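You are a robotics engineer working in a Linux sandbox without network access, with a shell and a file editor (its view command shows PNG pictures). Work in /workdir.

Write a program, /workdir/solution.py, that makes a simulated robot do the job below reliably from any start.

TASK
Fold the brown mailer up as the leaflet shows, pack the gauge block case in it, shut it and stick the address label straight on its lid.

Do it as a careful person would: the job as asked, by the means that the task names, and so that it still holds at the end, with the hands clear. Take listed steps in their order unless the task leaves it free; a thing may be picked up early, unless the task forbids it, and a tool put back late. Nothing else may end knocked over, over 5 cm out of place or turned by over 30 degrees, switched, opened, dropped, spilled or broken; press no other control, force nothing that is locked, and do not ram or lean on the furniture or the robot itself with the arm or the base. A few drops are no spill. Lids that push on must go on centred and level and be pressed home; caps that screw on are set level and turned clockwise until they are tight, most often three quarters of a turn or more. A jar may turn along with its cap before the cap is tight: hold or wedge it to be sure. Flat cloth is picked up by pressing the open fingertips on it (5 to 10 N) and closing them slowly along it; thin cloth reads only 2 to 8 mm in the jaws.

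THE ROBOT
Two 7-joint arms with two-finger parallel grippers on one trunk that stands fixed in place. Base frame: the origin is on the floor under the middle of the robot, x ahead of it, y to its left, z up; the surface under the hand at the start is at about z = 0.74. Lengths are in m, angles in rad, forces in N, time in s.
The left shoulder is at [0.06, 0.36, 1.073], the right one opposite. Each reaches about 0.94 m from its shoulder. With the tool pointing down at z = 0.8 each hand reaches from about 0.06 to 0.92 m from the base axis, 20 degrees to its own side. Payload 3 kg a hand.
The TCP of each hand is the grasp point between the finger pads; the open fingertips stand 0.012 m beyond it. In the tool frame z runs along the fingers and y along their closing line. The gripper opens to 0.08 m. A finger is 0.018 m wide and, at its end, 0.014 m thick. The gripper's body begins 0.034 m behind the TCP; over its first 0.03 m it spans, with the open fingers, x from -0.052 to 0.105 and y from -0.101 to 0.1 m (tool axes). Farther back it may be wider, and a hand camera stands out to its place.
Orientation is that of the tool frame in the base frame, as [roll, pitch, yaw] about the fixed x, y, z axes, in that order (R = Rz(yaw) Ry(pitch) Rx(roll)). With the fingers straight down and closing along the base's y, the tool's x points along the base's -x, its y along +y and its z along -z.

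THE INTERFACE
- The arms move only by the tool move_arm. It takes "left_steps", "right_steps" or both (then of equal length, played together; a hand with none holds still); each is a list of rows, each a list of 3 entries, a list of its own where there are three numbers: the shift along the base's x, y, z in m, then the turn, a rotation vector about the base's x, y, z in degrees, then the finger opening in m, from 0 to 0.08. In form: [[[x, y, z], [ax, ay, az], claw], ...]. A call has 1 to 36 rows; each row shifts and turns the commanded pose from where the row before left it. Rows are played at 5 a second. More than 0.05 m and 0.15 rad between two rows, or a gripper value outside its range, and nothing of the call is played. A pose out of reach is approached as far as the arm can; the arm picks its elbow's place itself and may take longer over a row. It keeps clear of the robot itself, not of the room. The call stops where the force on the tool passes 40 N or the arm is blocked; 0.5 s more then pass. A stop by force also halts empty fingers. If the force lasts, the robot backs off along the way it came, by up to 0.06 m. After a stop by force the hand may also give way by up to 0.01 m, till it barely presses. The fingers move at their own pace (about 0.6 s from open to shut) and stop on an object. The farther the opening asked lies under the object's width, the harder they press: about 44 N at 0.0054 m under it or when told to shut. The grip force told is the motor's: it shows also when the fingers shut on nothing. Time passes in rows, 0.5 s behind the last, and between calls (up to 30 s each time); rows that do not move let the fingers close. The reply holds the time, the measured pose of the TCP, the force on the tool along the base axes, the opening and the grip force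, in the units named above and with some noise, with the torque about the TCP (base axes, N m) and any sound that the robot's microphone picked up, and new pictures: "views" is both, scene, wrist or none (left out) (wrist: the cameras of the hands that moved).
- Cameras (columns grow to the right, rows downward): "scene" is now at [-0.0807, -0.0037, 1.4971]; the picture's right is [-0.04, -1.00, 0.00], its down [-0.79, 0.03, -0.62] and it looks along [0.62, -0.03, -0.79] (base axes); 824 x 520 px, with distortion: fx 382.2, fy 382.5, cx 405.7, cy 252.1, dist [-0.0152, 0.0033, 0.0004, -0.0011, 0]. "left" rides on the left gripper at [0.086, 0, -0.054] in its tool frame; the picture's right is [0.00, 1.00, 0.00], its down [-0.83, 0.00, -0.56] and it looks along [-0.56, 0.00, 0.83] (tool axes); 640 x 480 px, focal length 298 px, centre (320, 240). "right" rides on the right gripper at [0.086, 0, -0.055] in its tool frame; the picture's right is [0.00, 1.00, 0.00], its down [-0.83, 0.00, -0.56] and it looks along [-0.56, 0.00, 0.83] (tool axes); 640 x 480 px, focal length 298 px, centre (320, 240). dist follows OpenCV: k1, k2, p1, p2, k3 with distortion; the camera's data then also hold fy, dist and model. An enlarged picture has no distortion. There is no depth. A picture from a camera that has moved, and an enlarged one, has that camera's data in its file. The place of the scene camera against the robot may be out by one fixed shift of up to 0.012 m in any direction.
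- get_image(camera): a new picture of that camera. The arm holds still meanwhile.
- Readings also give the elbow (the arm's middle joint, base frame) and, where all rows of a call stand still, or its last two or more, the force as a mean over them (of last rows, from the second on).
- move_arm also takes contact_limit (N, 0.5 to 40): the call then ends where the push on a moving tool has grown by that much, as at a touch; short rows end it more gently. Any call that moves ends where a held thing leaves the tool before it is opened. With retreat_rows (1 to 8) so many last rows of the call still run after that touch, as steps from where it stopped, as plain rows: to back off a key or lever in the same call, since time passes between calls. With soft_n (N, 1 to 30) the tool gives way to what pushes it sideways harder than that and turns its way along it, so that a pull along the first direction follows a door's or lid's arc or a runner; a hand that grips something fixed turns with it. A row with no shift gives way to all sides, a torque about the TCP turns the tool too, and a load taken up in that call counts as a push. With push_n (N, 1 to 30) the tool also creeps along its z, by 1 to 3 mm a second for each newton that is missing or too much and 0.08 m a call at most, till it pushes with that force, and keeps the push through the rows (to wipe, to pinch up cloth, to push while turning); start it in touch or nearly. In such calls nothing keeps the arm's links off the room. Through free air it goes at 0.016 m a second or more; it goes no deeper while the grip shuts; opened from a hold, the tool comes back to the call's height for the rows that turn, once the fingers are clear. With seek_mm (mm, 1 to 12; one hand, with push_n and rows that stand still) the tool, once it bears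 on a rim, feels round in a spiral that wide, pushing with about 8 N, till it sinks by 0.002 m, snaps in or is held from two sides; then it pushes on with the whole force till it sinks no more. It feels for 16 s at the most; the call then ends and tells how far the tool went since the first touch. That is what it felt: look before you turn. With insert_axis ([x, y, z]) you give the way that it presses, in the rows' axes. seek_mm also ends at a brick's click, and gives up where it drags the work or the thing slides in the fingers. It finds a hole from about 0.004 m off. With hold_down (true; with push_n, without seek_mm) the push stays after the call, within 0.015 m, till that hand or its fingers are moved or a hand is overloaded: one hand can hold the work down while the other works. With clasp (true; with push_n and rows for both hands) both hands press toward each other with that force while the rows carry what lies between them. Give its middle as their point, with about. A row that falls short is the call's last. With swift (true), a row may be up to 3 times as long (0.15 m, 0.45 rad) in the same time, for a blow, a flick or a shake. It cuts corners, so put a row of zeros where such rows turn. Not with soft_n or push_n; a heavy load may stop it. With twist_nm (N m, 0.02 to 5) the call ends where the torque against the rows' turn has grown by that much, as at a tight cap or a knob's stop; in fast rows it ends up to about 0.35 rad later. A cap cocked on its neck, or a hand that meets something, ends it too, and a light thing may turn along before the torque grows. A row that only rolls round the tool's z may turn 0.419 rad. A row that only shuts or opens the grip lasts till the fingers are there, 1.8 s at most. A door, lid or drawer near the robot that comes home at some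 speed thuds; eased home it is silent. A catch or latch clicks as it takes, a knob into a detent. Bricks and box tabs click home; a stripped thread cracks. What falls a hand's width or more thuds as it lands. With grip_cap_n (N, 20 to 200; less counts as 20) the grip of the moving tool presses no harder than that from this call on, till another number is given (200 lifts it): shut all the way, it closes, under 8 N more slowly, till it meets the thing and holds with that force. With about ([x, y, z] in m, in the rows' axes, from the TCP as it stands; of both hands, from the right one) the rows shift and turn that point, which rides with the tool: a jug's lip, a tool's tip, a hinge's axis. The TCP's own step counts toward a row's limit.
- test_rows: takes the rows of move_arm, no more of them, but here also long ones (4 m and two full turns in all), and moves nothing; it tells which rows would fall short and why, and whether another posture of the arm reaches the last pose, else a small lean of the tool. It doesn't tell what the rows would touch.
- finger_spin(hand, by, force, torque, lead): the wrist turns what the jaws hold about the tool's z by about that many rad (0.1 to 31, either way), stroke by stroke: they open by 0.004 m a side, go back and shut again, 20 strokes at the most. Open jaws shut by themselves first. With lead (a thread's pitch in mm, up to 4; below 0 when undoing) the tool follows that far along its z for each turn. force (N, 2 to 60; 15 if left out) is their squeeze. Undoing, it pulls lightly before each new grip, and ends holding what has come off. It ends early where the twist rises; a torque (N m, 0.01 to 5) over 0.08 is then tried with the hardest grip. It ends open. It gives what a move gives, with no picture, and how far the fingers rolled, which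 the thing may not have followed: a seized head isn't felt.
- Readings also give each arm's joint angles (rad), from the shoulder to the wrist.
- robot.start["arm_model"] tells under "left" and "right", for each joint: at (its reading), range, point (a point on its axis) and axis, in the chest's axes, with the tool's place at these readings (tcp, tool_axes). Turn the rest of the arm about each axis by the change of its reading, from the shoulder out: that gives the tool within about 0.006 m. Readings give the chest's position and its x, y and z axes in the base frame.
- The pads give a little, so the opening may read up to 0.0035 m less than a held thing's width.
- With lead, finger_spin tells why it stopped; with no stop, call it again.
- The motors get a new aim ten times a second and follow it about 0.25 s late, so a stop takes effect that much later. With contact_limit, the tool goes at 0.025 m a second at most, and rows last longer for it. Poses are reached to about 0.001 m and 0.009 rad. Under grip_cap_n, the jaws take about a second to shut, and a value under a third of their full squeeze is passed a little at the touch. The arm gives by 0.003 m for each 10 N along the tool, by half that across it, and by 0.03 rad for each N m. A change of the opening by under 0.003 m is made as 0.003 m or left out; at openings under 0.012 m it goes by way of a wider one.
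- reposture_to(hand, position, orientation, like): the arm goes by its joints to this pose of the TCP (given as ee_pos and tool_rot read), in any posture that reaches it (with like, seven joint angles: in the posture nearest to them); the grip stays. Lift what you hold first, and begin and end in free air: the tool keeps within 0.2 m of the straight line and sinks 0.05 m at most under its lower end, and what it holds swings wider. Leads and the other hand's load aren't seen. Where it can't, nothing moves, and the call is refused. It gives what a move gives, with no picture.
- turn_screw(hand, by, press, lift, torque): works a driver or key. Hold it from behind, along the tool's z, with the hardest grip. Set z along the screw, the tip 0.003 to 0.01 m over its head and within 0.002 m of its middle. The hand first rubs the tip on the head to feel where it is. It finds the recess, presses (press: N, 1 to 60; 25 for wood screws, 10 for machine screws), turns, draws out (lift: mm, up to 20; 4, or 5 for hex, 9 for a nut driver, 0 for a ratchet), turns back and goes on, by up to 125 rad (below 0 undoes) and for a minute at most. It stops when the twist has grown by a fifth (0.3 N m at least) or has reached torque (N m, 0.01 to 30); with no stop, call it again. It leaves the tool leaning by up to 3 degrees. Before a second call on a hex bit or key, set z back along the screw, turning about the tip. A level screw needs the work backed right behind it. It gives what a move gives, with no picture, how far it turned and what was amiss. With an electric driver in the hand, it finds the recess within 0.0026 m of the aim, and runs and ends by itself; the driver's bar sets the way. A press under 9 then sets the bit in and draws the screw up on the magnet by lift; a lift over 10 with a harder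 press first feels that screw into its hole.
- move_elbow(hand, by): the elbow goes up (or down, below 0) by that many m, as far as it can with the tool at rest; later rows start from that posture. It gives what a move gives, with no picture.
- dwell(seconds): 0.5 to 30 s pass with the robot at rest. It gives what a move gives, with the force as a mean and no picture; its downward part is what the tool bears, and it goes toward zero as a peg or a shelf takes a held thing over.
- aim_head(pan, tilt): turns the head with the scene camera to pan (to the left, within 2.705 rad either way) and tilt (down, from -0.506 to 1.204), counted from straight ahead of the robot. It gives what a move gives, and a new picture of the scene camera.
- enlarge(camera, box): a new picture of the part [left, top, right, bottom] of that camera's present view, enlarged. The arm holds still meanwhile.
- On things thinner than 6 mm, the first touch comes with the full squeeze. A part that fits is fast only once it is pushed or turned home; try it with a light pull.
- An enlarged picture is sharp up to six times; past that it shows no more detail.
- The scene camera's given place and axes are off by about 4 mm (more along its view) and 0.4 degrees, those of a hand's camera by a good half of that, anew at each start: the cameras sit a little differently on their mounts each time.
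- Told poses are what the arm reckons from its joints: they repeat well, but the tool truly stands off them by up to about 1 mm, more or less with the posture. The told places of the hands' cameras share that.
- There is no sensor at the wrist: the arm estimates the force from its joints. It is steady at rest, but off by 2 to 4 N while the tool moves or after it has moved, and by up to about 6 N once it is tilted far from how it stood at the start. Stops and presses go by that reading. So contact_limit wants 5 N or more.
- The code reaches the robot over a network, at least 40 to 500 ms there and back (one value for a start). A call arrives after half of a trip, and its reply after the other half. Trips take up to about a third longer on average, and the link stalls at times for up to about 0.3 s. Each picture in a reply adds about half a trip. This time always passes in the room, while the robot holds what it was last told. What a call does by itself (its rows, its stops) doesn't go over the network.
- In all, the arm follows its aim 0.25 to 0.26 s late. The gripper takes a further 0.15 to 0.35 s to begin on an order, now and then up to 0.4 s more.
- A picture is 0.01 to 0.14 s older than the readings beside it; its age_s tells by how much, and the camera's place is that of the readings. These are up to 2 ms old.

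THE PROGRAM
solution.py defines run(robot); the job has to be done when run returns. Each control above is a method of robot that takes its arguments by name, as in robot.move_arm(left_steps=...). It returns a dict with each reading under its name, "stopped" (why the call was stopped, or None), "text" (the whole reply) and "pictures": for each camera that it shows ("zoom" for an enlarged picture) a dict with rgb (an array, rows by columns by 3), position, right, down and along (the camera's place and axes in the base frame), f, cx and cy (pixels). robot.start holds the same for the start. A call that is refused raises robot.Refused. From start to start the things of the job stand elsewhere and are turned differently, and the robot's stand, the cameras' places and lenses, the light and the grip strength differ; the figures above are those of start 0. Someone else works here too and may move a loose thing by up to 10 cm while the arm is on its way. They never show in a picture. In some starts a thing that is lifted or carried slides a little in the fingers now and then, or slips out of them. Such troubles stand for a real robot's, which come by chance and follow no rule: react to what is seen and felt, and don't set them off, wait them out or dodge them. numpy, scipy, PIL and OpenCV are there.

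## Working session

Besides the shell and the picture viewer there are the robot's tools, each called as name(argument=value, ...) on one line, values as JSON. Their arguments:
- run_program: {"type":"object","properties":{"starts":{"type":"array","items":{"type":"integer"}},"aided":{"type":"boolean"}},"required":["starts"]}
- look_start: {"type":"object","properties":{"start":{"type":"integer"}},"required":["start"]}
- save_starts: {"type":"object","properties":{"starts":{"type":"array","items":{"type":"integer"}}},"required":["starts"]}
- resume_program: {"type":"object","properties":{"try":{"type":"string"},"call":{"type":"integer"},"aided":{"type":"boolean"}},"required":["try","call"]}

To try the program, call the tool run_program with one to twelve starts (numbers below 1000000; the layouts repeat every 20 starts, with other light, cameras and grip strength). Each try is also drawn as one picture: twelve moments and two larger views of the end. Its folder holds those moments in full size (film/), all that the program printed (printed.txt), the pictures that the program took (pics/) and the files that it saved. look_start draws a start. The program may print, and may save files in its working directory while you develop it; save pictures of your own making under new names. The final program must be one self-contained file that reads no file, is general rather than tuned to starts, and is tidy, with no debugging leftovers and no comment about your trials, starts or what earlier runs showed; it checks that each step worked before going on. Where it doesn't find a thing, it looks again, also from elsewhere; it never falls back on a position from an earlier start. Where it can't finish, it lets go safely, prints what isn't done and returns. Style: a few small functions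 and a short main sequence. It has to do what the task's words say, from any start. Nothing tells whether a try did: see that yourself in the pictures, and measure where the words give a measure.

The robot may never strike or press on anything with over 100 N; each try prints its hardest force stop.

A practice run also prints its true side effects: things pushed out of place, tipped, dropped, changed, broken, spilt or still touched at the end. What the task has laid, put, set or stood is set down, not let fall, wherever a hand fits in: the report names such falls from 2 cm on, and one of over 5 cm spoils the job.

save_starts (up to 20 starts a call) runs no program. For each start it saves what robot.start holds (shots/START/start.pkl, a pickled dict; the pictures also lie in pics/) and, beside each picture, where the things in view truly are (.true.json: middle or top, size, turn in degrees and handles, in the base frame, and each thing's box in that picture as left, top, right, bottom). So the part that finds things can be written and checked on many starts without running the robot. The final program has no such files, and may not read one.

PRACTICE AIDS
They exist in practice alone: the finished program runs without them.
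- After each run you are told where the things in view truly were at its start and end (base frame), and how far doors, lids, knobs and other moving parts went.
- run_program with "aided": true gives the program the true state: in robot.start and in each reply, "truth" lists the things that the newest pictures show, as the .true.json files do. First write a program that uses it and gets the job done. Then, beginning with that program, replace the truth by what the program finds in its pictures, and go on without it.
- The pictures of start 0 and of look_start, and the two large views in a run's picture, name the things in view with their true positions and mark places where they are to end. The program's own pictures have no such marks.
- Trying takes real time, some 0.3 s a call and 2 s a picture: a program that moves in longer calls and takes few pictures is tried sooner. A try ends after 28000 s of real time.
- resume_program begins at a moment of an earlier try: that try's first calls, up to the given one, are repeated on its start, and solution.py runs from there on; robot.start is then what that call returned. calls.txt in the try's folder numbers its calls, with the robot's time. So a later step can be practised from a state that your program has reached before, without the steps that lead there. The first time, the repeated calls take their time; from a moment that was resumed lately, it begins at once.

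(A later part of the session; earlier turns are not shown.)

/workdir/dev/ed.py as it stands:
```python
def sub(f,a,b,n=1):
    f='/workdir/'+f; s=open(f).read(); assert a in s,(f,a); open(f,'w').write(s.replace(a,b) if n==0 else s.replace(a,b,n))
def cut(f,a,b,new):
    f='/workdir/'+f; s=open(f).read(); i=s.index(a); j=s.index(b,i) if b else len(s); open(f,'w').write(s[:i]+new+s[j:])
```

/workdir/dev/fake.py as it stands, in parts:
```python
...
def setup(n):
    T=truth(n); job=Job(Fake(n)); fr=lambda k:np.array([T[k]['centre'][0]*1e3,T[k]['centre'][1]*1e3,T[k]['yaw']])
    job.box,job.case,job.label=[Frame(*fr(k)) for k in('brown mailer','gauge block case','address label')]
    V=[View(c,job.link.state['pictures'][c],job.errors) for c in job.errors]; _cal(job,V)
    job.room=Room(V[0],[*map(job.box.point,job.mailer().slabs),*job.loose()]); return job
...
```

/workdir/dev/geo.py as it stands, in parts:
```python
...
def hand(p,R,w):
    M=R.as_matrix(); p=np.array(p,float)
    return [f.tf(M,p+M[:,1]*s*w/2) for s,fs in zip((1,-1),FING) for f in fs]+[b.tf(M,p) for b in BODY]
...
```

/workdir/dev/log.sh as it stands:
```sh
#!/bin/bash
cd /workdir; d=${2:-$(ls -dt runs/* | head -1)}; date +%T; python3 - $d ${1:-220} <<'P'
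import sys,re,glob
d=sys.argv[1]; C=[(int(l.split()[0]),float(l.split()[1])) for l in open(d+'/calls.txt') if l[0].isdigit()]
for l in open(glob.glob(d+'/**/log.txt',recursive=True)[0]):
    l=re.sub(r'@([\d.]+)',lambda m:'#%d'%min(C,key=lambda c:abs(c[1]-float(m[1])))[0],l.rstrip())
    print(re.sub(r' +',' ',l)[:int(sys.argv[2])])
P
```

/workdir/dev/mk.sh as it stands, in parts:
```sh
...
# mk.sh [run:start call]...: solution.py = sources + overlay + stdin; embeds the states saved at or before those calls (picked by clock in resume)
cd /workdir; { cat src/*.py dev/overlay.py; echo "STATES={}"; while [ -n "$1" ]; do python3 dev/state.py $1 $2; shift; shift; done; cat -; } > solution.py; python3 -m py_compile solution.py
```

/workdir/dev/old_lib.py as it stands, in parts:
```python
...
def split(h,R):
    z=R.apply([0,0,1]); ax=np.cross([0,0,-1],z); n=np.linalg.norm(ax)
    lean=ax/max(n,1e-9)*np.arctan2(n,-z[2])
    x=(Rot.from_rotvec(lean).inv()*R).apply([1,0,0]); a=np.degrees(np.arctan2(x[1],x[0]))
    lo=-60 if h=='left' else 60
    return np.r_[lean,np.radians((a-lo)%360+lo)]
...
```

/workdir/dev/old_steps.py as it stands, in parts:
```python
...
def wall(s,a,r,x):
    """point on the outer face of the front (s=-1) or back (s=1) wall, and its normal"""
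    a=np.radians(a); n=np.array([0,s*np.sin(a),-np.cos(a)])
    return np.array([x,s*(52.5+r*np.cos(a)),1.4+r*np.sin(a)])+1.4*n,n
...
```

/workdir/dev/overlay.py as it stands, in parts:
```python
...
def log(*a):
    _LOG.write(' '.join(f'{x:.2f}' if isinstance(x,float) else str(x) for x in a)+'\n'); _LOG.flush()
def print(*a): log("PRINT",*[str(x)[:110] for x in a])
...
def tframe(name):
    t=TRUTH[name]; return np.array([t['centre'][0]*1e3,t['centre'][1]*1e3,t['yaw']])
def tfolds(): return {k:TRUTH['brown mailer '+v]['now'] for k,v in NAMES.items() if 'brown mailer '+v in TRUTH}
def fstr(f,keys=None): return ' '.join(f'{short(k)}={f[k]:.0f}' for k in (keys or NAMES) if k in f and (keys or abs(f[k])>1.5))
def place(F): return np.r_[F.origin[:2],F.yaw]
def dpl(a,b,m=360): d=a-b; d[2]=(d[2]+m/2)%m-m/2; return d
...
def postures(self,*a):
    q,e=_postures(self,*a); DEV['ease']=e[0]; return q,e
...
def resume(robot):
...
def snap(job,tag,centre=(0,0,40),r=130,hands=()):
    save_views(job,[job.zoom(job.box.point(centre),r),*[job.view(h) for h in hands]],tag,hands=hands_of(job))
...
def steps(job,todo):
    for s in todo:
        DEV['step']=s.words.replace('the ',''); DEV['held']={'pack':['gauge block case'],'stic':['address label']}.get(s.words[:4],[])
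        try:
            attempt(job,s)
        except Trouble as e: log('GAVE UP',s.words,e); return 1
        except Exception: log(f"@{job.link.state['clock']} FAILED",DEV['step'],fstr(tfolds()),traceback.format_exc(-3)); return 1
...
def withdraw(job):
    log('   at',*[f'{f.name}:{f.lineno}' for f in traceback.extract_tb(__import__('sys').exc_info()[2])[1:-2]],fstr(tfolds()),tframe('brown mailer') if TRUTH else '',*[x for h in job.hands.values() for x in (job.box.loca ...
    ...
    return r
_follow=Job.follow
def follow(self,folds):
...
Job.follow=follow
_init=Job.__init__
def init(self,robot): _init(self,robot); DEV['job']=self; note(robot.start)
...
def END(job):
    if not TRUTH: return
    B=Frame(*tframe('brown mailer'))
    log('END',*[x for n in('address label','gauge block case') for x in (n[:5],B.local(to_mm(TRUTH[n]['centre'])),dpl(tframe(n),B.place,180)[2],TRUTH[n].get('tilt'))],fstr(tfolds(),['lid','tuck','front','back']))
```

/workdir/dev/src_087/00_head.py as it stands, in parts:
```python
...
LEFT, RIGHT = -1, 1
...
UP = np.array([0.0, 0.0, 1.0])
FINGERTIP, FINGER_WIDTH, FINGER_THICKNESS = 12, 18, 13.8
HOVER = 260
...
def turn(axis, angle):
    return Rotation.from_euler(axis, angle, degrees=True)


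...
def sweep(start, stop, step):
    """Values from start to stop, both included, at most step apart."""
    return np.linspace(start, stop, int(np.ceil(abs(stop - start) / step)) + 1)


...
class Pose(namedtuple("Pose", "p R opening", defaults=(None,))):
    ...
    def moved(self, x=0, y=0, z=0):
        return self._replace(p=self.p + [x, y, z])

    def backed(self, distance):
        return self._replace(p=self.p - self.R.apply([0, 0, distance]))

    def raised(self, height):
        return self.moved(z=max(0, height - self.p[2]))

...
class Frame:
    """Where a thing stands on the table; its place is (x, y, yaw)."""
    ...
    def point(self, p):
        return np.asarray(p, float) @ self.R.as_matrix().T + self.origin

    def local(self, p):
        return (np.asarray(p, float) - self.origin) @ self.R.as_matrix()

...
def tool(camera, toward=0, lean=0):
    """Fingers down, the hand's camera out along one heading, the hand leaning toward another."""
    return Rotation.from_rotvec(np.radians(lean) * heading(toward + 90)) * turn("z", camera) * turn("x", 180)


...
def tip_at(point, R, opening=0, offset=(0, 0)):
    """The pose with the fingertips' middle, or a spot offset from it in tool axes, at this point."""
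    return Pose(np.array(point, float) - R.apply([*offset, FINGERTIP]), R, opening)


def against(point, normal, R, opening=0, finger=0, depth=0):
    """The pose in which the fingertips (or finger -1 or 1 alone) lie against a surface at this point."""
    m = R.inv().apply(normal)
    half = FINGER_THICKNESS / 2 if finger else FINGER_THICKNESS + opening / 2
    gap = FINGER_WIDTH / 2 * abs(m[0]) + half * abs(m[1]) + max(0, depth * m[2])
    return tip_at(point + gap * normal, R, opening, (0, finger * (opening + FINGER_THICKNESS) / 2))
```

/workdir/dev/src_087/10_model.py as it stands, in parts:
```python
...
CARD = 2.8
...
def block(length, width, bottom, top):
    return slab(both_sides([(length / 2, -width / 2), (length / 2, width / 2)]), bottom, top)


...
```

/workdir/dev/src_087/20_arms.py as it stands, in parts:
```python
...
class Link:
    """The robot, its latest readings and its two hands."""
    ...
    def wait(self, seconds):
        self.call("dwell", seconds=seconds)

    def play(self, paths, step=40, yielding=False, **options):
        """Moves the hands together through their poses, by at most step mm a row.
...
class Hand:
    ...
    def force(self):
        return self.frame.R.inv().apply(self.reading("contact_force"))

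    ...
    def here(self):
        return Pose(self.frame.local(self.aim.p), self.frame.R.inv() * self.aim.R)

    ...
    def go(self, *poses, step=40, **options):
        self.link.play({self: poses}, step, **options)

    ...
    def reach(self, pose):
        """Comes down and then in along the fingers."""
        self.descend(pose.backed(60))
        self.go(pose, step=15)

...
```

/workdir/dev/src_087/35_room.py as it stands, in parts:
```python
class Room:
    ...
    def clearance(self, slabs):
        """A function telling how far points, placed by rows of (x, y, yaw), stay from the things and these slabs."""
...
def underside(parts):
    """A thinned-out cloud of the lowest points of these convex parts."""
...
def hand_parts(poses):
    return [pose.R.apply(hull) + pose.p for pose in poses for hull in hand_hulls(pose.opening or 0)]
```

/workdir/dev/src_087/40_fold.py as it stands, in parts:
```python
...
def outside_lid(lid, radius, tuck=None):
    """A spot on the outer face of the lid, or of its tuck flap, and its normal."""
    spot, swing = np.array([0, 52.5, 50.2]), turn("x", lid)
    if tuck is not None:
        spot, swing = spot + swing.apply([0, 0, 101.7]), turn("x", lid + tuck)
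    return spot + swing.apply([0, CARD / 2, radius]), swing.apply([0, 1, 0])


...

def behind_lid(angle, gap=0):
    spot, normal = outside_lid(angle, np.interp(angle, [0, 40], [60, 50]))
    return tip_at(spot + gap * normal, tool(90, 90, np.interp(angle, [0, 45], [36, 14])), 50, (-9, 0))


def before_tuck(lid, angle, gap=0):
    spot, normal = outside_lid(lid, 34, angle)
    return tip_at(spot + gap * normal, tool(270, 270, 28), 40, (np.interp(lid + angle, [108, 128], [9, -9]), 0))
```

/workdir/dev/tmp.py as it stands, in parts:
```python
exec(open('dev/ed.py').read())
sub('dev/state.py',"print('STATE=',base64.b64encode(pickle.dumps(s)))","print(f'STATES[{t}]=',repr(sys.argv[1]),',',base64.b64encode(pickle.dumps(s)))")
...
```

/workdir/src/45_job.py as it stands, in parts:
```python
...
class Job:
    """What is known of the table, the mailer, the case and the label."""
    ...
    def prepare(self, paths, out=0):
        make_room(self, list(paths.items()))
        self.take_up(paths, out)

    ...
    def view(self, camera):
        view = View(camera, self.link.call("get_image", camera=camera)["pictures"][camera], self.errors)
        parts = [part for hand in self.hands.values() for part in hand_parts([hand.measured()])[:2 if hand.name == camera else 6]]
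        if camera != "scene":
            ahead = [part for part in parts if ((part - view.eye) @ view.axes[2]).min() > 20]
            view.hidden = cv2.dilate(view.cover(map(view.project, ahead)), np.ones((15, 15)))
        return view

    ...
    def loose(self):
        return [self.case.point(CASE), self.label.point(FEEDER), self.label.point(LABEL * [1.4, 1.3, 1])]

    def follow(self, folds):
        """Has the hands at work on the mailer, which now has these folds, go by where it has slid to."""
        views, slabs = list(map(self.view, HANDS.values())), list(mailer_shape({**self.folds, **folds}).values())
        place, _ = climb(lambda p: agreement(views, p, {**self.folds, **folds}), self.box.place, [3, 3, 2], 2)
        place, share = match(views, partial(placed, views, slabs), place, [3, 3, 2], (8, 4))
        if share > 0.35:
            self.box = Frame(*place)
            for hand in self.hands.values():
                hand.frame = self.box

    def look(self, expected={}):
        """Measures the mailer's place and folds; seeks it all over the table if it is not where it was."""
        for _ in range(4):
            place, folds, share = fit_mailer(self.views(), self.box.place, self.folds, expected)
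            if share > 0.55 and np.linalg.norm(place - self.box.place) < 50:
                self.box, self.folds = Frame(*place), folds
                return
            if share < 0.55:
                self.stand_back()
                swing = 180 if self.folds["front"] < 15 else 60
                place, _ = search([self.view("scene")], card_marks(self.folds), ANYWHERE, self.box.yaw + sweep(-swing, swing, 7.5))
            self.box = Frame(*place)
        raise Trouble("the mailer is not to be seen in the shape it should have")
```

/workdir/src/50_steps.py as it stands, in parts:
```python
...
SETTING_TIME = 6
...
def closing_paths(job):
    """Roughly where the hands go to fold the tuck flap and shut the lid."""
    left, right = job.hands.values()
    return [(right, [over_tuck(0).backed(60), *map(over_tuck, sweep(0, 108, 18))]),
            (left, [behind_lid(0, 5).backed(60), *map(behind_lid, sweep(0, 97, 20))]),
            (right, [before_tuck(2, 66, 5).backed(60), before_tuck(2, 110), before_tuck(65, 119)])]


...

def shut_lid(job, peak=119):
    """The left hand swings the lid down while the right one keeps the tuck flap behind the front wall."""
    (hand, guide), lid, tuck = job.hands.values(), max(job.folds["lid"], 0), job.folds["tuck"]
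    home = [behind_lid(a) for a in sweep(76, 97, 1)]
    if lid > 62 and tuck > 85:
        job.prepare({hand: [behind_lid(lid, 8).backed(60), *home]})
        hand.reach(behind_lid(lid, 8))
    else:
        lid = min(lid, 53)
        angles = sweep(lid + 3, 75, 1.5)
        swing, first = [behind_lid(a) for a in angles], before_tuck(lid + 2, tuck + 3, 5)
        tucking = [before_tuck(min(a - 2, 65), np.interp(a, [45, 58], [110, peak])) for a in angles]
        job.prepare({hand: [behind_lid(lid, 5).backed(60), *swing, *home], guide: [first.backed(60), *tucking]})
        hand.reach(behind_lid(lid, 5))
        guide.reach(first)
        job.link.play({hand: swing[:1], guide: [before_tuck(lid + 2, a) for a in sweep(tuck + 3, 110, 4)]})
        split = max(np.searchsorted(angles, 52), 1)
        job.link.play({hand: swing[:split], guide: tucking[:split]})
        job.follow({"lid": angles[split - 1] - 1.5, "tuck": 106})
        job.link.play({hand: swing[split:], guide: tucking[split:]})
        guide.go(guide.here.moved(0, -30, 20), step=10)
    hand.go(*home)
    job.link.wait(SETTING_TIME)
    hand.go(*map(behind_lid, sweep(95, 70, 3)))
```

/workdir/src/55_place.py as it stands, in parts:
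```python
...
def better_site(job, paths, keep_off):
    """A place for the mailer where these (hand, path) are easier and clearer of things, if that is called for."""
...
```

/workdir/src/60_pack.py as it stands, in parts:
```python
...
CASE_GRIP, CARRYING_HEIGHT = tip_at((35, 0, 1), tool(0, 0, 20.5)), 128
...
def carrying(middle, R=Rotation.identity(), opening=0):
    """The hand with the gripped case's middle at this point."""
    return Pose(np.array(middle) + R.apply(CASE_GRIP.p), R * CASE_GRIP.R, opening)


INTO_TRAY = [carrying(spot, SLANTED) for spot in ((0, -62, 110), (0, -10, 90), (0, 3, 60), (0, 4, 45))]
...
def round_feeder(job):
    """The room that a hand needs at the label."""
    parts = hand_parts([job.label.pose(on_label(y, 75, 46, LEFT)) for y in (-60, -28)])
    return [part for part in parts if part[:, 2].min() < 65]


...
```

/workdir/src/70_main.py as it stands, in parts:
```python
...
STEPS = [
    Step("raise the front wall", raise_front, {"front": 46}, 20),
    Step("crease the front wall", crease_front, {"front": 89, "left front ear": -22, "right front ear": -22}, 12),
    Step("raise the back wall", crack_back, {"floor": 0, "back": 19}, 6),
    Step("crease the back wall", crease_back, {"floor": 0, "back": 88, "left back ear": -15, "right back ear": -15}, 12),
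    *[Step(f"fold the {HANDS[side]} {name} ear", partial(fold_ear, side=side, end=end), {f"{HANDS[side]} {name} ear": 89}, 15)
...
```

```bash
cd /workdir; python3 - <<'E'
exec(open('dev/ed.py').read())
cut('src/40_fold.py','def behind_lid','def before_tuck','''def behind_lid(angle, gap=0, opening=72):
    """One finger behind the back wall, so that the mailer cannot slide away, and the other one on the lid."""
    R = level = tool(90, 90, np.interp(angle, [0, 45], [36, 18]))
    touches = {-1: (np.array([0, 52.5 + CARD / 2, 40]), np.array([0, 1, 0])), 1: outside_lid(angle, 38)}
    for _ in range(3):
        low, high = (against(spot + gap * normal, normal, R, -FINGER_THICKNESS, finger).backed(-FINGERTIP).p
                     for finger, (spot, normal) in touches.items())
        across = (high - low) / (opening + FINGER_THICKNESS)
        across[0] = np.sqrt(1 - across @ across)
        R = Rotation.align_vectors([across], [[1, 0, 0]])[0] * level
    return tip_at((5, *(low + high)[1:] / 2), R, opening)


''')
cut('src/50_steps.py','def shut_lid',None,'''def shut_lid(job, bend=112):
    """The left hand swings the lid down while the right one keeps the tuck flap behind the front wall."""
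    (hand, guide), lid, tuck = job.hands.values(), max(job.folds["lid"], 0), job.folds["tuck"]
    home = [behind_lid(a) for a in sweep(75, 98, 1)]
    if lid > 62 and tuck > 85:
        job.prepare({hand: [behind_lid(lid, 8).backed(60), *home]})
        hand.reach(behind_lid(lid, 8))
    else:
        lid = min(lid, 53)
        angles = sweep(lid + 3, 74, 1.5)
        swing, first = [behind_lid(a) for a in angles], before_tuck(lid + 2, tuck + 3, 5)
        tucking = [before_tuck(min(a - 2, 63), np.interp(a, [68, 74], [bend, 103])) for a in angles]
        job.prepare({hand: [behind_lid(lid, 5).backed(60), *swing, *home], guide: [first.backed(60), *tucking]})
        hand.reach(behind_lid(lid, 5))
        guide.reach(first)
        job.link.play({hand: swing[:1], guide: [before_tuck(lid + 2, a) for a in sweep(tuck + 3, bend, 4)]})
        job.link.play({hand: swing, guide: tucking})
        guide.go(guide.here.moved(0, -30, 20), step=10)
    hand.go(*home)
    job.link.wait(SETTING_TIME)
    hand.go(*map(behind_lid, sweep(95, 70, 3)), behind_lid(70, 10))
''')
sub('src/50_steps.py','before_tuck(65, 119)','before_tuck(63, 112)')
E
cat > /tmp/t.py <<'E'
import glob
for f in sorted(glob.glob('/workdir/src/*.py')): exec(open(f).read())
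np.set_printoptions(precision=1,suppress=True,linewidth=200)
from scipy.spatial import cKDTree
def cloud(parts):
    return np.concatenate([(s*p[:,None]+(1-s)*p).reshape(-1,3) for p in parts for s in np.linspace(0,.5,8)])
for L in (0,10,20,30,45,55,64,74,90,98):
    P=behind_lid(L); parts=hand_parts([P]); s,n=outside_lid(L,38); 
    lid=[min((p-s)@n) for p in parts[:2]]; body=cloud(parts[2:]); along=turn('x',L).apply(UP)
    near=body[((body-s)@along<64+5)&(np.abs(body[:,0])<80)&(body[:,2]>50)]
    tips=[p[p[:,2].argmin()] for p in parts[:2]]
    G=hand_parts([before_tuck(min(max(L-2,2),63),112)]); d=cKDTree(cloud(G[2:])).query(body)[0].min()
    print(L,'z',P.R.apply(UP),'y',P.R.apply([0,1,0]),'lid',np.round(lid,1),'wall',np.round([p[p[:,2]<51][:,1].min() if (p[:,2]<51).any() else 0 for p in parts[:2]],1),*tips,'body-lid %.0f low %.0f other %.0f'%(((near-s)@n).min(),body[:,2].min(),d))
E
python3 /tmp/t.py
```

```text
0 z [ 0.5 -0.6 -0.7] y [ 0.8 -0.   0.6] lid [ 0. -0.] wall [53.9  0. ] [-33.4  68.5  31.6] [37.8 68.5 79.9] body-lid -1 low 36 other 60
10 z [ 0.4 -0.6 -0.7] y [ 0.8 -0.1  0.6] lid [-0.6  0. ] wall [53.9  0. ] [-32.3  70.1  32.3] [37.8 62.  81.4] body-lid 6 low 39 other 57
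20 z [ 0.4 -0.5 -0.8] y [ 0.8 -0.2  0.6] lid [-1.5  0. ] wall [53.9  0. ] [-31.3  71.6  33. ] [37.8 55.5 81.6] body-lid 12 low 42 other 56
30 z [ 0.4 -0.5 -0.8] y [ 0.8 -0.3  0.5] lid [-2.7  0. ] wall [53.9  0. ] [-30.3  72.9  33.8] [37.8 49.  80.5] body-lid 18 low 46 other 51
45 z [ 0.3 -0.4 -0.9] y [ 0.8 -0.4  0.5] lid [-5.  0.] wall [53.9  0. ] [-29.2  74.5  35.1] [37.8 40.2 76.5] body-lid 27 low 53 other 43
55 z [ 0.3 -0.4 -0.9] y [ 0.8 -0.5  0.4] lid [-6.3  0. ] wall [53.9  0. ] [-28.7  74.9  35.5] [38.2 34.5 71.4] body-lid 33 low 58 other 43
64 z [ 0.2 -0.4 -0.9] y [ 0.8 -0.5  0.3] lid [-7.5 -0. ] wall [53.9  0. ] [-28.6  75.1  35.8] [38.5 30.4 65.9] body-lid 34 low 62 other 43
74 z [ 0.1 -0.3 -0.9] y [ 0.8 -0.6  0.3] lid [-8.6  0. ] wall [53.9  0. ] [-28.7  75.4  36.2] [38.8 27.2 58.9] body-lid 33 low 67 other 41
90 z [-0.  -0.3 -1. ] y [ 0.8 -0.6  0.2] lid [-15.1   0. ] wall [53.9  0. ] [-29.1  75.6  36.5] [39.  25.3 51.6] body-lid 20 low 71 other 39
98 z [-0.1 -0.3 -1. ] y [ 0.8 -0.6  0.1] lid [-18.  -0.] wall [53.9 16.6] [-29.4  75.7  36.7] [39.1 24.9 47.7] body-lid 12 low 74 other 36
```

```bash
cd /workdir; python3 - <<'E'
exec(open('dev/ed.py').read())
cut('src/00_head.py','def against(',None,'''def standoff(normal, R, half=FINGER_THICKNESS / 2, depth=0):
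    """How far from a surface the middle of a fingertip is when its corner, or its side depth mm up, touches."""
    m = R.inv().apply(normal)
    return FINGER_WIDTH / 2 * abs(m[0]) + half * abs(m[1]) + max(0, depth * m[2])


def against(point, normal, R, opening=0, finger=0, depth=0):
    """The pose in which the fingertips (or finger -1 or 1 alone) lie against a surface at this point."""
    gap = standoff(normal, R, FINGER_THICKNESS / 2 if finger else FINGER_THICKNESS + opening / 2, depth)
    return tip_at(point + gap * normal, R, opening, (0, finger * (opening + FINGER_THICKNESS) / 2))


''')
cut('src/40_fold.py','def behind_lid','def before_tuck','''def behind_lid(angle, gap=0, opening=72):
    """One finger behind the back wall, so that the mailer cannot slide away, and the other one on the lid."""
    R = level = tool(90, 90, np.interp(angle, [0, 45], [38, 16]))
    touches = (np.array([0, 52.5 + CARD / 2, 42]), np.array([0, 1, 0])), outside_lid(angle, np.interp(angle, [0, 45], [34, 38]))
    for _ in range(3):
        low, high = (spot + (gap + standoff(normal, R)) * normal for spot, normal in touches)
        across = (high - low) / (opening + FINGER_THICKNESS)
        across[0] = np.sqrt(1 - across @ across)
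        R = Rotation.align_vectors([across], [[1, 0, 0]])[0] * level
    return tip_at((5, *(low + high)[1:] / 2), R, opening)


''')
E
python3 /tmp/t.py | cut -c1-170 | head -6
cat > dev/f4.py <<'E'
exec(open('/workdir/dev/fake.py').read().split("if __name__")[0]); DEV['sites']=0
for n in map(int,sys.argv[1:]):
    job=setup(n)
    for s in STEPS[:12]: job.folds.update(s.folds)
    job.box=Frame(job.room.edge+170,-20,-90); DEV['step']=''
    right=job.hands[RIGHT]; out=[]
    for paths,ko in (([(right, [carrying((0, -130, CARRYING_HEIGHT)), *INTO_TRAY]), *closing_paths(job)],[job.case.point(block(330, 220, 0, 200)), *round_feeder(job)]),(closing_paths(job), round_feeder(job))):
        DEV['merits']=None; g=better_site(job,paths,ko)
        if g is not None: job.box=Frame(*g)
        out+=[job.box.place.round(),DEV['merits']]; job.case=Frame(900,-700,0)
    cl=job.room.clearance(job.loose())
    builtins.print(n,*out,[(round(float(h.postures([job.box.place],[p[0].raised(HOVER),*p],1)[1][0]),2),int(cl(underside(hand_parts(p)),job.box.place))) for h,p in closing_paths(job)])
E
(python3 dev/f4.py 0 1 2 3 4 5 6 7 8 9 > /tmp/a.txt 2>&1 &  python3 dev/f4.py 10 11 12 13 14 15 16 17 18 19 > /tmp/b.txt 2>&1; wait); cat /tmp/a.txt /tmp/b.txt | grep -v "calib\|tight" | sed 's/  */ /g; s/\.\([] ]\)/\1/g' | cut -c1-150
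```

```text
0 z [ 0.4 -0.6 -0.7] y [0.9 0.  0.5] lid [-0. -0.] wall [53.9  0. ] [-35.8  68.1  33.7] [39.1 68.1 76. ] body-lid 1 low 41 other 64
10 z [ 0.4 -0.6 -0.7] y [ 0.9 -0.1  0.5] lid [-0.2  0. ] wall [53.9  0. ] [-34.5  69.9  34.3] [38.9 62.3 78.4] body-lid 7 low 44 other 60
20 z [ 0.4 -0.5 -0.8] y [ 0.8 -0.2  0.5] lid [-0.7  0. ] wall [53.9  0. ] [-33.2  71.6  35.1] [38.8 56.1 79.6] body-lid 13 low 47 other 61
30 z [ 0.4 -0.4 -0.8] y [ 0.8 -0.3  0.5] lid [-1.6  0. ] wall [53.9  0. ] [-31.9  73.   36. ] [38.5 49.7 79.5] body-lid 19 low 51 other 53
45 z [ 0.3 -0.3 -0.9] y [ 0.8 -0.4  0.5] lid [-3.6  0. ] wall [53.9  0. ] [-30.1  74.7  37.4] [38.2 40.4 77. ] body-lid 26 low 58 other 42
55 z [ 0.3 -0.3 -0.9] y [ 0.8 -0.5  0.4] lid [-4.7  0. ] wall [53.9  0. ] [-29.4  75.1  37.8] [38.4 34.7 71.9] body-lid 35 low 62 other 42
0 [423 -23 -87] [-0.5, 0.38] [443 -40 -76] [0.45, 1.0] [(1.1, 100), (1.05, 25), (1.06, 100)]
1 [473 -23 -69] [-0.38, 0.85] [473 -23 -69] None [(0.97, 100), (1.1, 19), (1.25, 100)]
2 [505 -23 -83] [0.14, 0.98] [505 -23 -83] None [(1.14, 100), (0.98, 90), (1.12, 100)]
3 [423 60 -73] [-0.87, 1.0] [423 60 -73] None [(1.17, 100), (1.23, 43), (1.02, 100)]
4 [445 -7 -76] [-0.71, 0.71] [445 -7 -76] None [(1.11, 100), (1.17, 18), (1.11, 100)]
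5 [511 -73 -90] [-0.65, 0.69] [511 -73 -90] None [(1.19, 100), (0.7, 19), (0.99, 100)]
6 [453 -40 -69] [0.24, 0.57] [453 -40 -69] None [(0.97, 100), (1.06, 9), (1.18, 100)]
7 [473 10 -80] [-0.44, 1.0] [473 10 -80] None [(1.16, 100), (1.2, 27), (1.04, 100)]
8 [471 -57 -76] [0.24, 0.62] [471 -57 -76] None [(1.04, 100), (0.96, 11), (1.18, 100)]
9 [511 -23 -87] [0.26, 0.95] [511 -23 -87] None [(1.2, 100), (0.96, 28), (0.98, 100)]
10 [533 60 -87] [-1.79, 0.57] [533 60 -87] None [(1.16, 100), (1.22, 11), (0.9, 96)]
11 [417 43 -69] [-0.56, 0.87] [417 43 -69] None [(1.12, 100), (1.25, 23), (1.17, 100)]
12 [503 -23 -83] [0.39, 0.98] [503 -23 -83] None [(1.14, 100), (0.98, 30), (1.11, 100)]
13 [415 60 -73] [-0.38, 0.96] [415 60 -73] None [(1.19, 100), (1.23, 28), (1.0, 100)]
14 [489 -90 -76] [-0.52, 0.6] [489 -90 -76] None [(0.97, 100), (0.78, 14), (1.18, 100)]
15 [453 -23 -66] [0.16, 0.7] [453 -23 -66] None [(0.94, 100), (1.19, 35), (1.2, 100)]
16 [465 60 -73] [-0.87, 1.0] [465 60 -73] None [(1.1, 100), (1.23, 45), (1.17, 100)]
17 [531 43 -80] [-0.25, 0.85] [531 43 -80] None [(1.09, 100), (1.23, 27), (1.25, 100)]
18 [522 -20 -90] None [522 -20 -90] None [(1.19, 100), (0.92, 43), (0.9, 100)]
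19 [503 27 -87] [-1.32, 0.69] [503 27 -87] None [(1.17, 100), (1.16, 16), (0.88, 100)]
```

```bash
cd /workdir; cat > dev/f4.py <<'E'
exec(open('/workdir/dev/fake.py').read().split("if __name__")[0]); DEV['sites']=0
SIDE=int(sys.argv[1])
def behind_lid(angle, gap=0, opening=80):
    R = level = tool(90, 90, np.interp(angle, [0, 45], [38, 16]))
    touches = (np.array([0, 52.5 + CARD / 2, 43]), np.array([0, 1, 0])), outside_lid(angle, np.interp(angle, [0, 45], [34, 36]))
    for _ in range(3):
        low, high = (spot + (gap + standoff(normal, R)) * normal for spot, normal in touches)
        across = SIDE*(high - low) / (opening + FINGER_THICKNESS)
        across[0] = np.sqrt(1 - across @ across)
        R = Rotation.align_vectors([across], [[1, 0, 0]])[0] * level
    return tip_at((5*SIDE, *(low + high)[1:] / 2), R, opening)
for n in (0,1,4,5,6,8,10,14,15,19,13,17):
    job=setup(n)
    for s in STEPS[:12]: job.folds.update(s.folds)
    job.box=Frame(job.room.edge+170,-20,-90); DEV['step']=''
    right=job.hands[RIGHT]; out=[]
    for paths,ko in (([(right, [carrying((0, -130, CARRYING_HEIGHT)), *INTO_TRAY]), *closing_paths(job)],[job.case.point(block(330, 220, 0, 200)), *round_feeder(job)]),(closing_paths(job), round_feeder(job))):
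        DEV['merits']=None; g=better_site(job,paths,ko)
        if g is not None: job.box=Frame(*g)
        out+=[job.box.place.round(),DEV['merits']]; job.case=Frame(900,-700,0)
    cl=job.room.clearance(job.loose())
    builtins.print(n,*out,[(round(float(h.postures([job.box.place],[p[0].raised(HOVER),*p],1)[1][0]),2),int(cl(underside(hand_parts(p)),job.box.place))) for h,p in closing_paths(job)][1])
E
(python3 dev/f4.py 1 > /tmp/a.txt 2>&1 &  python3 dev/f4.py -1 > /tmp/b.txt 2>&1; wait); cat /tmp/a.txt /tmp/b.txt | grep -v "calib\|tight" | sed 's/  */ /g; s/\.\([] ]\)/\1/g' | cut -c1-150
```

```text
0 [413 -23 -66] [-0.5, 0.4] [453 -40 -73] [0.5, 0.96] (1.11, 25)
1 [473 -23 -73] [-0.25, 0.85] [473 -23 -73] None (1.15, 28)
4 [495 -57 -90] [-0.5, 0.76] [495 -57 -90] None (0.83, 16)
5 [461 -23 -73] [-0.52, 0.74] [461 -23 -73] None (1.16, 19)
6 [433 -7 -83] [0.24, 0.59] [433 -7 -83] None (1.21, 14)
8 [481 -57 -69] [0.24, 0.71] [481 -57 -69] None (1.0, 14)
10 [543 60 -83] [-1.79, 0.63] [543 60 -83] None (1.24, 11)
14 [509 -90 -73] [-0.38, 0.71] [509 -90 -73] None (0.77, 14)
15 [453 -23 -66] [0.16, 0.7] [453 -23 -66] None (1.2, 35)
19 [503 27 -73] [-1.32, 0.77] [503 27 -73] None (1.24, 21)
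13 [425 77 -73] [-0.38, 1.0] [425 77 -73] None (1.3, 28)
17 [531 43 -80] [-0.25, 0.85] [531 43 -80] None (1.23, 27)
0 [413 -23 -66] [-1.0, 0.4] [393 -40 -69] [0.5, 0.73] (0.9, 25)
1 [463 -23 -66] [-1.0, 0.5] [463 -23 -66] [0.5, 0.5] (0.63, 6)
4 [435 -7 -76] [-1.0, 0.61] [435 -7 -76] None (0.61, 14)
5 [431 -7 -76] [-1.0, 0.57] [431 -7 -76] None (0.65, 9)
6 [373 27 -73] [0.1, 0.43] [373 27 -73] None (1.22, 9)
8 [441 -7 -69] [0.12, 0.71] [441 -7 -69] None (0.82, 14)
10 [433 77 -83] [-1.79, 0.44] [433 77 -83] None (1.02, 20)
14 [439 -40 -66] [-1.0, 0.5] [439 -40 -66] None (0.73, 9)
15 [453 -23 -66] [-1.0, 0.7] [453 -23 -66] None (0.74, 28)
19 [463 10 -66] [-1.32, 0.67] [463 10 -66] None (0.89, 57)
13 [365 143 -69] [-0.38, 0.77] [365 143 -69] None (1.23, 16)
17 [431 27 -76] [-1.0, 0.83] [431 27 -76] None (0.9, 23)
```

```bash
cd /workdir; python3 - <<'E'
exec(open('dev/ed.py').read())
sub('src/40_fold.py','gap=0, opening=72','gap=0, opening=80')
sub('src/40_fold.py','CARD / 2, 42])','CARD / 2, 43])')
sub('src/40_fold.py','[34, 38]','[34, 36]')
cut('src/45_job.py','    def follow(','    def look(','')
cut('dev/overlay.py','_follow=Job.follow','_init=Job.__init__','')
E
cat dev/state.py; dev/mk.sh 88:61 615 <<'E'
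def run(robot):
    job=resume(robot); DEV['show']=['lid','tuck']
    _play=Link.play
    def play(self,paths,*a,**k):
        if len(paths)==2 and len(next(iter(paths.values())))>30:
            for i in range(0,60,6):
                if i<len(next(iter(paths.values()))):
                    DEV['verbose']=False; _play(self,{h:p[i:i+6] for h,p in paths.items()}); job.view('scene')
                    log('  ',i,fstr(tfolds(),['lid','tuck']),job.box.local(np.r_[tframe('brown mailer')[:2],0])[:2],dpl(tframe('brown mailer'),job.box.place)[2],*[h.force() for h in paths])
                    if i in(24,36): snap(job,'lid',(0,0,70),150,('left','right'))
        else: _play(self,paths,*a,**k)
    Link.play=play
    steps(job,STEPS[-3:]); withdraw(job); END(job)
E
```

```text
import sys,glob,pickle,base64
a=sys.argv[1].split(':'); d=glob.glob(f'/workdir/runs/{int(a[0]):03d}_'+('start'+a[1] if a[1:] else '*'))[0]
t=[float(l.split()[1]) for l in open(d+'/calls.txt') if l.split()[0]==sys.argv[2]][0]
f=max((float(x.split('state_')[1][:-4]),x) for x in glob.glob(d+'/**/state_*.pkl',recursive=True) if float(x.split('state_')[1][:-4])<=t+.2)[1]
s=pickle.load(open(f,'rb')); s['arm_model']=pickle.load(open('/workdir/shots/0/start.pkl','rb'))['arm_model']
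print(f'STATES[{t}]=',repr(sys.argv[1]),',',base64.b64encode(pickle.dumps(s)))
```

resume_program(try="088_start61", call=615, aided=true)

```text
start 61: the program ran to its end; ended at 1538 s after 250 calls; force stops 0; side effects: mailer on the floor; picture: runs/089_start61/film.png
truly, at the start (base frame, m): brown mailer middle [0.543, -0.071, 0.741], turned -87.0 degrees; gauge block case middle [0.679, -0.288, 0.752], turned -70.0 degrees; brown mailer inside top [0.547, -0.071, 0.743], turned -87.0 degrees; address label middle [0.659, 0.144, 0.815], turned -92.0 degrees; small round plug gauge middle [0.58, -0.457, 0.786], turned -90.0 degrees; triangle plug gauge middle [0.636, -0.457, 0.786], turned -90.0 degrees; large round plug gauge middle [0.692, -0.457, 0.786], turned -90.0 degrees; brown mailer right inner wall middle [0.553, -0.239, 0.741], turned to 0.0 degrees (shut 90.0, open 0.0); square plug gauge middle [0.524, -0.457, 0.786], turned -90.0 degrees; brown mailer left inner wall middle [0.533, 0.097, 0.741], turned to 0.0 degrees (shut 90.0, open 0.0); brown mailer right wall top middle [0.551, -0.212, 0.741], turned to 0.0 degrees (shut 90.0, open 0.0); label feeder middle [0.702, 0.142, 0.777], turned -92.0 degrees; brown mailer right back ear middle [0.625, -0.174, 0.741], turned to 0.0 degrees (shut 90.0, open 0.0); brown mailer right outer wall middle [0.55, -0.184, 0.741], turned to -0.0 degrees (shut 90.0, open 0.0); brown mailer left wall top middle [0.534, 0.07, 0.741], turned to 0.0 degrees (shut 90.0, open 0.0); gauge holder middle [0.608, -0.457, 0.748], turned -90.0 degrees
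truly, at the end (base frame, m): brown mailer middle [0.321, 0.317, 0.001], turned -42.0 degrees; gauge block case middle [0.322, 0.333, 0.029], turned -58.0 degrees; brown mailer inside top [0.324, 0.32, 0.003], turned -42.0 degrees; address label middle [0.659, 0.144, 0.815], turned -92.0 degrees; square plug gauge middle [0.524, -0.457, 0.786], turned -90.0 degrees; small round plug gauge middle [0.58, -0.457, 0.786], turned -90.0 degrees; triangle plug gauge middle [0.636, -0.457, 0.786], turned -90.0 degrees; gauge holder middle [0.608, -0.457, 0.748], turned -90.0 degrees; large round plug gauge middle [0.692, -0.457, 0.786], turned -90.0 degrees; valve block middle [0.598, -0.612, 0.753], turned -90.0 degrees
truly, parts that move: brown mailer right inner wall turns from 90 (shut) to 0 (open) degrees: 0 at the start, 0 to 136.6 on the way, 88.2 at the end; brown mailer left inner wall turns from 90 (shut) to 0 (open) degrees: 0 at the start, 0 to 117.7 on the way, 93.9 at the end; brown mailer right wall top turns from 90 (shut) to 0 (open) degrees: 0 at the start, -0.7 to 69.4 on the way, 38.8 at the end; brown mailer right back ear turns from 90 (shut) to 0 (open) degrees: 0 at the start, -27.4 to 152.3 on the way, 89.1 at the end; brown mailer right outer wall turns from 90 (shut) to 0 (open) degrees: -0 at the start, -0.1 to 90.6 on the way, 44.7 at the end; brown mailer left wall top turns from 90 (shut) to 0 (open) degrees: 0 at the start, -0.6 to 88.4 on the way, 85.3 at the end; brown mailer right lid wing turns from 90 (shut) to 0 (open) degrees: 0 at the start, 0 to 164.1 on the way, 95.4 at the end; brown mailer right front ear turns from 90 (shut) to 0 (open) degrees: -0 at the start, -41.2 to 152.9 on the way, 92.6 at the end
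```

```bash
cd /workdir; dev/log.sh 200
```

```text
00:19:33
#627 MOVED gauge block case [0.499, -0.007, 0.755] -82.00 -> [0.493, -0.008, 0.755] -83.00 0 [0.5498, 0.0138, 0.8128] [0.497, 0.0007, 0.8931]
 0 L=12 TF=112 [ 5.7 -3. ] -1.82 [0.9 1.8 0.7] [-2. -0.8 7.3]
 6 L=23 TF=119 [ 5.7 -3. ] -1.82 [-0.3 0.9 -0.6] [-0.6 -2.5 6.3]
 12 L=20 TF=116 [ 5.7 -3. ] -1.82 [ 0.2 2.8 -1. ] [-1. -0.4 2.6]
#634 BOX JUMP [0.483, -0.009, 0.741] -77.00 -> [0.468, -0.008, 0.741] -83.00 [0.5385, 0.0085, 0.8132] [0.4464, -0.0132, 0.8525]
#634 MOVED gauge block case [0.493, -0.008, 0.755] -83.00 -> [0.482, -0.009, 0.755] -86.00 0 [0.5385, 0.0085, 0.8132] [0.4464, -0.0132, 0.8525]
 18 L=10 TF=69 [ 0.9 -17.2] -7.82 [0.4 1.6 0.3] [ 0.5 -0.8 0.1]
 24 L=13 TF=69 [ 1.3 -19.4] -6.82 [0.8 2.8 0.9] [-0.6 -1.3 1.6]
 30 L=16 TF=81 [ 1.1 -20.4] -6.82 [-0.3 5.9 3.3] [ 0. -1. 0.4]
 36 L=23 TF=91 [ 1.1 -20.4] -6.82 [-1.1 5.6 7.8] [-0.4 -0.9 1.4]
 42 L=24 TF=90 [ 1.1 -20.4] -6.82 [-1.3 7.3 15.7] [-0.4 1. -0.5]
 48 L=24 TF=89 [ 1.1 -20.4] -6.82 [-0. 7.8 16.8] [-0.1 -0.2 -0.5]
#653 MOVED gauge block case [0.478, -0.01, 0.755] -85.00 -> [0.471, -0.011, 0.755] -88.00 0 [0.5294, 0.0014, 0.7997] [0.3964, -0.0261, 0.8304]
#661 shut lid: L=11 TF=68 err [-0.3 0.7 0.3] F 19
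 0 L=21 TF=113 [0.7 0.3] -0.30 [ 0.4 2.1 -0.9] [ 0.4 -1.5 3.3]
 6 L=24 TF=115 [ 0.7 -1.7] -0.30 [0.6 5.5 4.5] [0.7 0.1 3.2]
#680 BOX JUMP [0.446, -0.01, 0.741] -88.00 -> [0.434, -0.008, 0.741] -92.00 [0.501, -0.0084, 0.8133] [0.4059, -0.0115, 0.8482]
#680 MOVED gauge block case [0.468, -0.011, 0.755] -89.00 -> [0.457, -0.011, 0.755] -91.00 0 [0.501, -0.0084, 0.8133] [0.4059, -0.0115, 0.8482]
 12 L=16 TF=68 [ -2.9 -14.6] -4.30 [0.3 3. 1.8] [ 1. -0.9 0.7]
 18 L=20 TF=68 [ -2.9 -16.6] -4.30 [0.4 3.4 4.3] [-0.1 -0.2 0.1]
 24 L=24 TF=77 [ -2.9 -16.6] -5.30 [-1.4 6. 9.9] [-1. -0.8 1.1]
 30 L=25 TF=91 [ -3. -17.6] -5.30 [ 2. 8.6 14.4] [-0.5 -2.2 -0.1]
 36 L=25 TF=88 [ -3.1 -21.6] -5.30 [ 0.6 10. 16.1] [ 0.4 -0.1 0. ]
#697 MOVED gauge block case [0.449, -0.012, 0.755] -93.00 -> [0.427, -0.004, 0.755] -109.00 0 [0.4906, -0.0143, 0.7997] [0.3563, -0.0137, 0.8301]
#705 shut lid: L=12 TF=68 err [-1.1 0.8 -0.1] F 19
 ease shut lid right -0.24 42
 0 L=20 TF=110 [0.5 1.2] 0.06 [ 0.2 2.2 -0.7] [-0.2 -1.1 1.6]
 6 L=24 TF=114 [-0. -1.] -0.94 [2.2 5.3 1.8] [-1. -0.4 1.5]
#724 BOX JUMP [0.412, 0.001, 0.741] -104.00 -> [0.401, 0.006, 0.741] -110.00 [0.465, -0.0135, 0.8128] [0.3726, 0.0102, 0.8483]
#724 MOVED gauge block case [0.424, -0.004, 0.755] -111.00 -> [0.42, -0.003, 0.755] -113.00 0 [0.465, -0.0135, 0.8128] [0.3726, 0.0102, 0.8483]
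 12 L=14 TF=69 [ -2.4 -12.8] -6.94 [-0.7 2.1 0.5] [-0.1 0.1 -0.7]
#726 MOVED gauge block case [0.42, -0.003, 0.755] -113.00 -> [0.416, 0.0, 0.755] -112.00 0 [0.4628, -0.0132, 0.8124] [0.3652, 0.012, 0.8352]
 18 L=15 TF=71 [ -4.2 -18.4] -5.94 [-1. 3.9 1.9] [-0.8 -3.3 0.3]
 24 L=23 TF=78 [ -4.2 -18.4] -5.94 [-0.1 4. 5.8] [-0.3 -1.4 0. ]
 30 L=24 TF=78 [ -4.2 -18.4] -5.94 [-0.7 5.3 11. ] [ 0.5 -1.9 1.4]
 36 L=24 TF=78 [ -4.2 -18.4] -5.94 [-0.3 5.7 16.9] [-0.4 -0.6 -1. ]
#741 MOVED gauge block case [0.414, 0.0, 0.756] -112.00 -> [0.41, 0.001, 0.757] -112.00 9 [0.4565, -0.0172, 0.8074] [0.3238, 0.0215, 0.8303]
#743 BOX JUMP [0.393, 0.01, 0.741] -109.00 -> [0.321, 0.317, 0.001] -42.00 [0.4632, -0.0139, 0.8106] [0.3239, 0.0212, 0.8303]
#743 MOVED gauge block case [0.409, 0.001, 0.757] -112.00 -> [0.322, 0.333, 0.029] -58.00 90 [0.4632, -0.0139, 0.8106] [0.3239, 0.0212, 0.8303]
#743 >> heard: thud
 low share [445.1 -24.2 -90.5] 0.00 FW=103 BW=105 L=102 TF=93 LBE=89 LFE=89 LOW=112 LWT=85 LIW=95 LLW=98 RBE=95 RFE=99 ROW=101 RWT=64 RIW=95 RLW=95
 low share [906.6 -74. -89.8] 0.22 FW=100 BW=113 L=70 TF=111 LBE=89 LFE=89 LOW=105 LWT=85 LIW=95 LLW=91 RBE=89 RFE=90 ROW=46 RWT=64 RIW=95 RLW=95
 low share [902. -71.1 -84. ] 0.09 FW=98 BW=119 L=52 TF=121 LBE=89 LFE=89 LOW=88 LWT=85 LIW=95 LLW=92 RBE=87 RFE=89 ROW=47 RWT=74 RIW=96 RLW=95
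 low share [905. -73.1 -91.3] 0.18 FW=99 BW=111 L=70 TF=111 LBE=89 LFE=89 LOW=105 LWT=85 LIW=95 LLW=91 RBE=90 RFE=90 ROW=44 RWT=66 RIW=95 RLW=95
PRINT Trying to find the mailer: the mailer is not to be seen in the shape it should have
 at FW=90 BW=92 L=24 TF=68 LBE=90 LFE=89 LOW=89 LWT=85 LIW=94 LLW=92 RBE=89 RFE=93 ROW=45 RWT=39 RIW=88 RLW=95 [321. 317. -42.] [-508.9 -483.2 299.8] [ 0.2 0.2 -0.8] [ 330.3 -511.8 299.6] [ 0.8 -1.6 -
 low share [890.2 -71.5 -86.8] 0.07 FW=94 BW=109 L=54 TF=102 LBE=89 LFE=89 LOW=90 LWT=85 LIW=95 LLW=91 RBE=89 RFE=89 ROW=50 RWT=66 RIW=103 RLW=93
 low share [907.3 -75.1 -89.3] 0.14 FW=95 BW=118 L=50 TF=123 LBE=89 LFE=89 LOW=75 LWT=85 LIW=95 LLW=91 RBE=89 RFE=91 ROW=51 RWT=76 RIW=95 RLW=96
 low share [900.9 -70.4 -82.7] 0.10 FW=98 BW=117 L=54 TF=120 LBE=89 LFE=89 LOW=88 LWT=85 LIW=95 LLW=90 RBE=89 RFE=89 ROW=48 RWT=75 RIW=96 RLW=95
 low share [900.6 -72.2 -83.1] 0.12 FW=98 BW=115 L=57 TF=118 LBE=89 LFE=89 LOW=88 LWT=85 LIW=95 LLW=91 RBE=89 RFE=89 ROW=48 RWT=80 RIW=95 RLW=95
PRINT Trying to find the mailer: the mailer is not to be seen in the shape it should have
 at FW=90 BW=92 L=24 TF=68 LBE=90 LFE=89 LOW=89 LWT=85 LIW=94 LLW=92 RBE=89 RFE=93 ROW=45 RWT=39 RIW=88 RLW=95 [321. 317. -42.] [-509.1 -482.8 300.2] [ 1.1 -1.5 -0.3] [ 330.6 -511. 300.1] [ 2.5 -0.3 -
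GAVE UP shut the lid the mailer is not to be seen
 at FW=90 BW=92 L=24 TF=68 LBE=90 LFE=89 LOW=89 LWT=85 LIW=94 LLW=92 RBE=89 RFE=93 ROW=45 RWT=39 RIW=88 RLW=95 [321. 317. -42.] [-509.3 -482.8 300.2] [ 1.1 -1.4 -0.4] [ 330.4 -511. 299.9] [ 2.6 -0.3 -
END addre [366.9 97.6 75. ] -50.00 0 gauge [ -10. 12.6 -711. ] -16.00 90 L=24 TF=68 FW=90 BW=92
```

View /workdir/runs/089_start61/film.png

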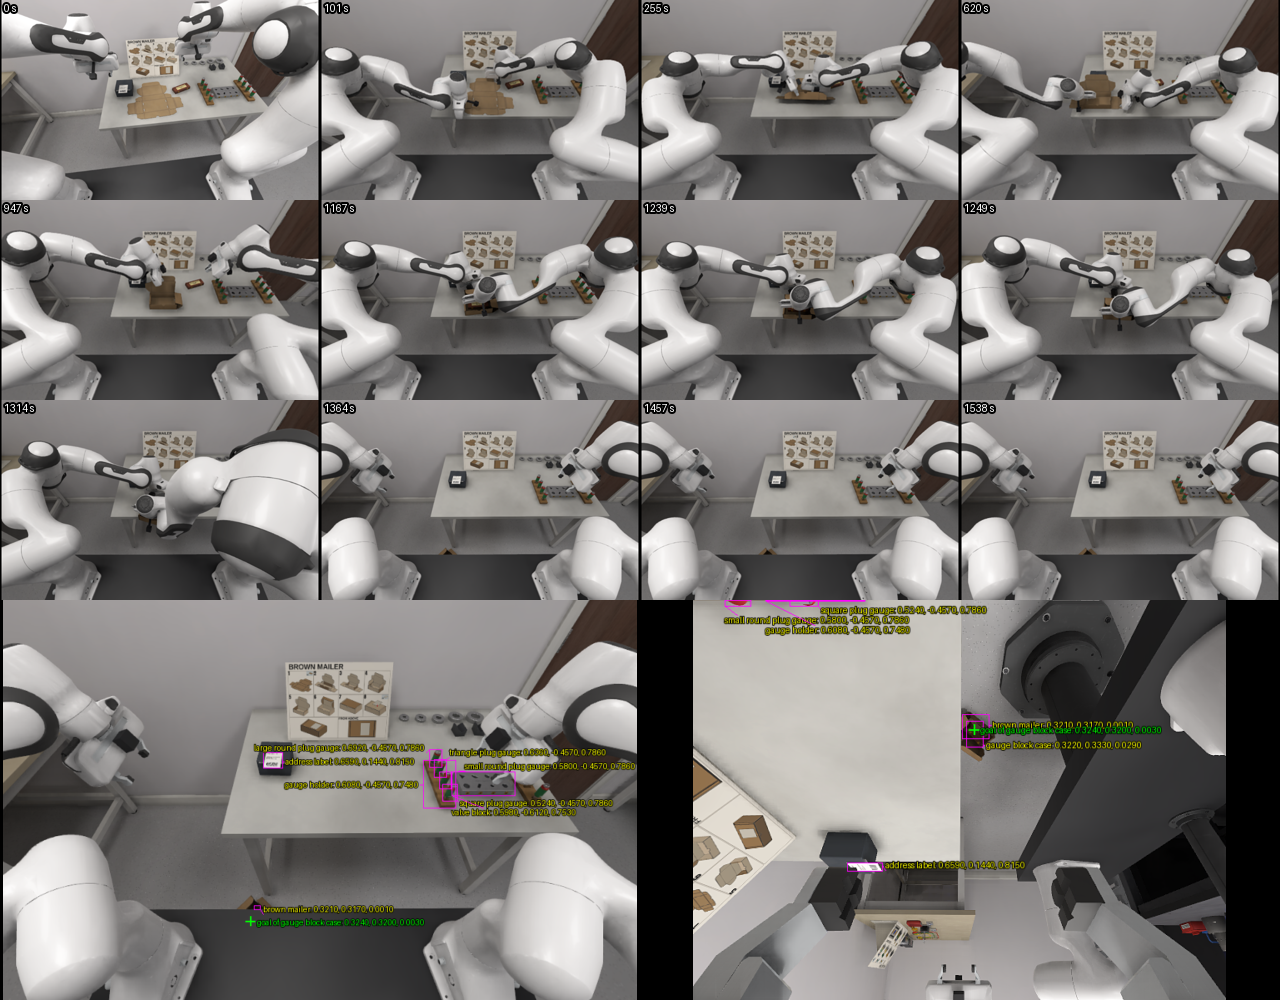

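```bash
cd /workdir; dev/log.sh 200 runs/088_start61 | sed -n '/fold left front/,/fold tuck/p' | cut -c1-170; echo; dev/log.sh 220 runs/088_start62 | sed -n '/fold left wing/,/fold tuck/p'
```

```text
#399 fold left front ear: LFE=91 err [ 0.4 1. -0.4] F 23
#429 >> heard: click, click
#442 roll left wall: LOW=89 LWT=86 LIW=93 err [ 0.6 1.3 -0.2] F 25
#464 >> stopped in row 18 (right hand): the held thing left the tool
#474 >> heard: click, click
#487 roll right wall: ROW=89 RWT=88 RIW=91 err [ 0.1 0.5 -0.4] F 25
#514 fold right wing: RLW=96 err [ 0.1 1. -0.4] F 8
#541 fold left wing: LLW=92 err [ 0.5 0.7 -0.6] F 9
#564 pack case: moved err [0.2 1.4 0.1] F 2
located gauge block case [ 681.2 -288.9 110.2] err [ 2.2 -0.9 0.2]
 slide -1.05 true [-1.3 0.2 -3. ] 4
 slide -7.09 true [-3.1 1.3 -3.7] 40
#594 pack case: moved err [ 0.3 1.2 -0.2] F 6
#615 fold tuck flap: L=1 TF=63 err [-0.6 1.3 -0.2] F 9

#540 fold left wing: LLW=95 err [-0.7 -0.2 -0.4] F 8
#563 pack case: moved err [-1. 0. 0.7] F 3
located gauge block case [ 813.5 -262.2 -11.9] err [ 2.5 -0.2 0.1]
 slide -0.63 true [1.9 0.5 0.1] 0
 confirm pack case 0.68
 slide -1.02 true [ 2. -0.3 0.9] 38
#594 pack case: moved err [-0.9 -0. 0.4] F 4
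#615 fold tuck flap: L=1 TF=62 err [-1. 0.1 0.4] F 6
```

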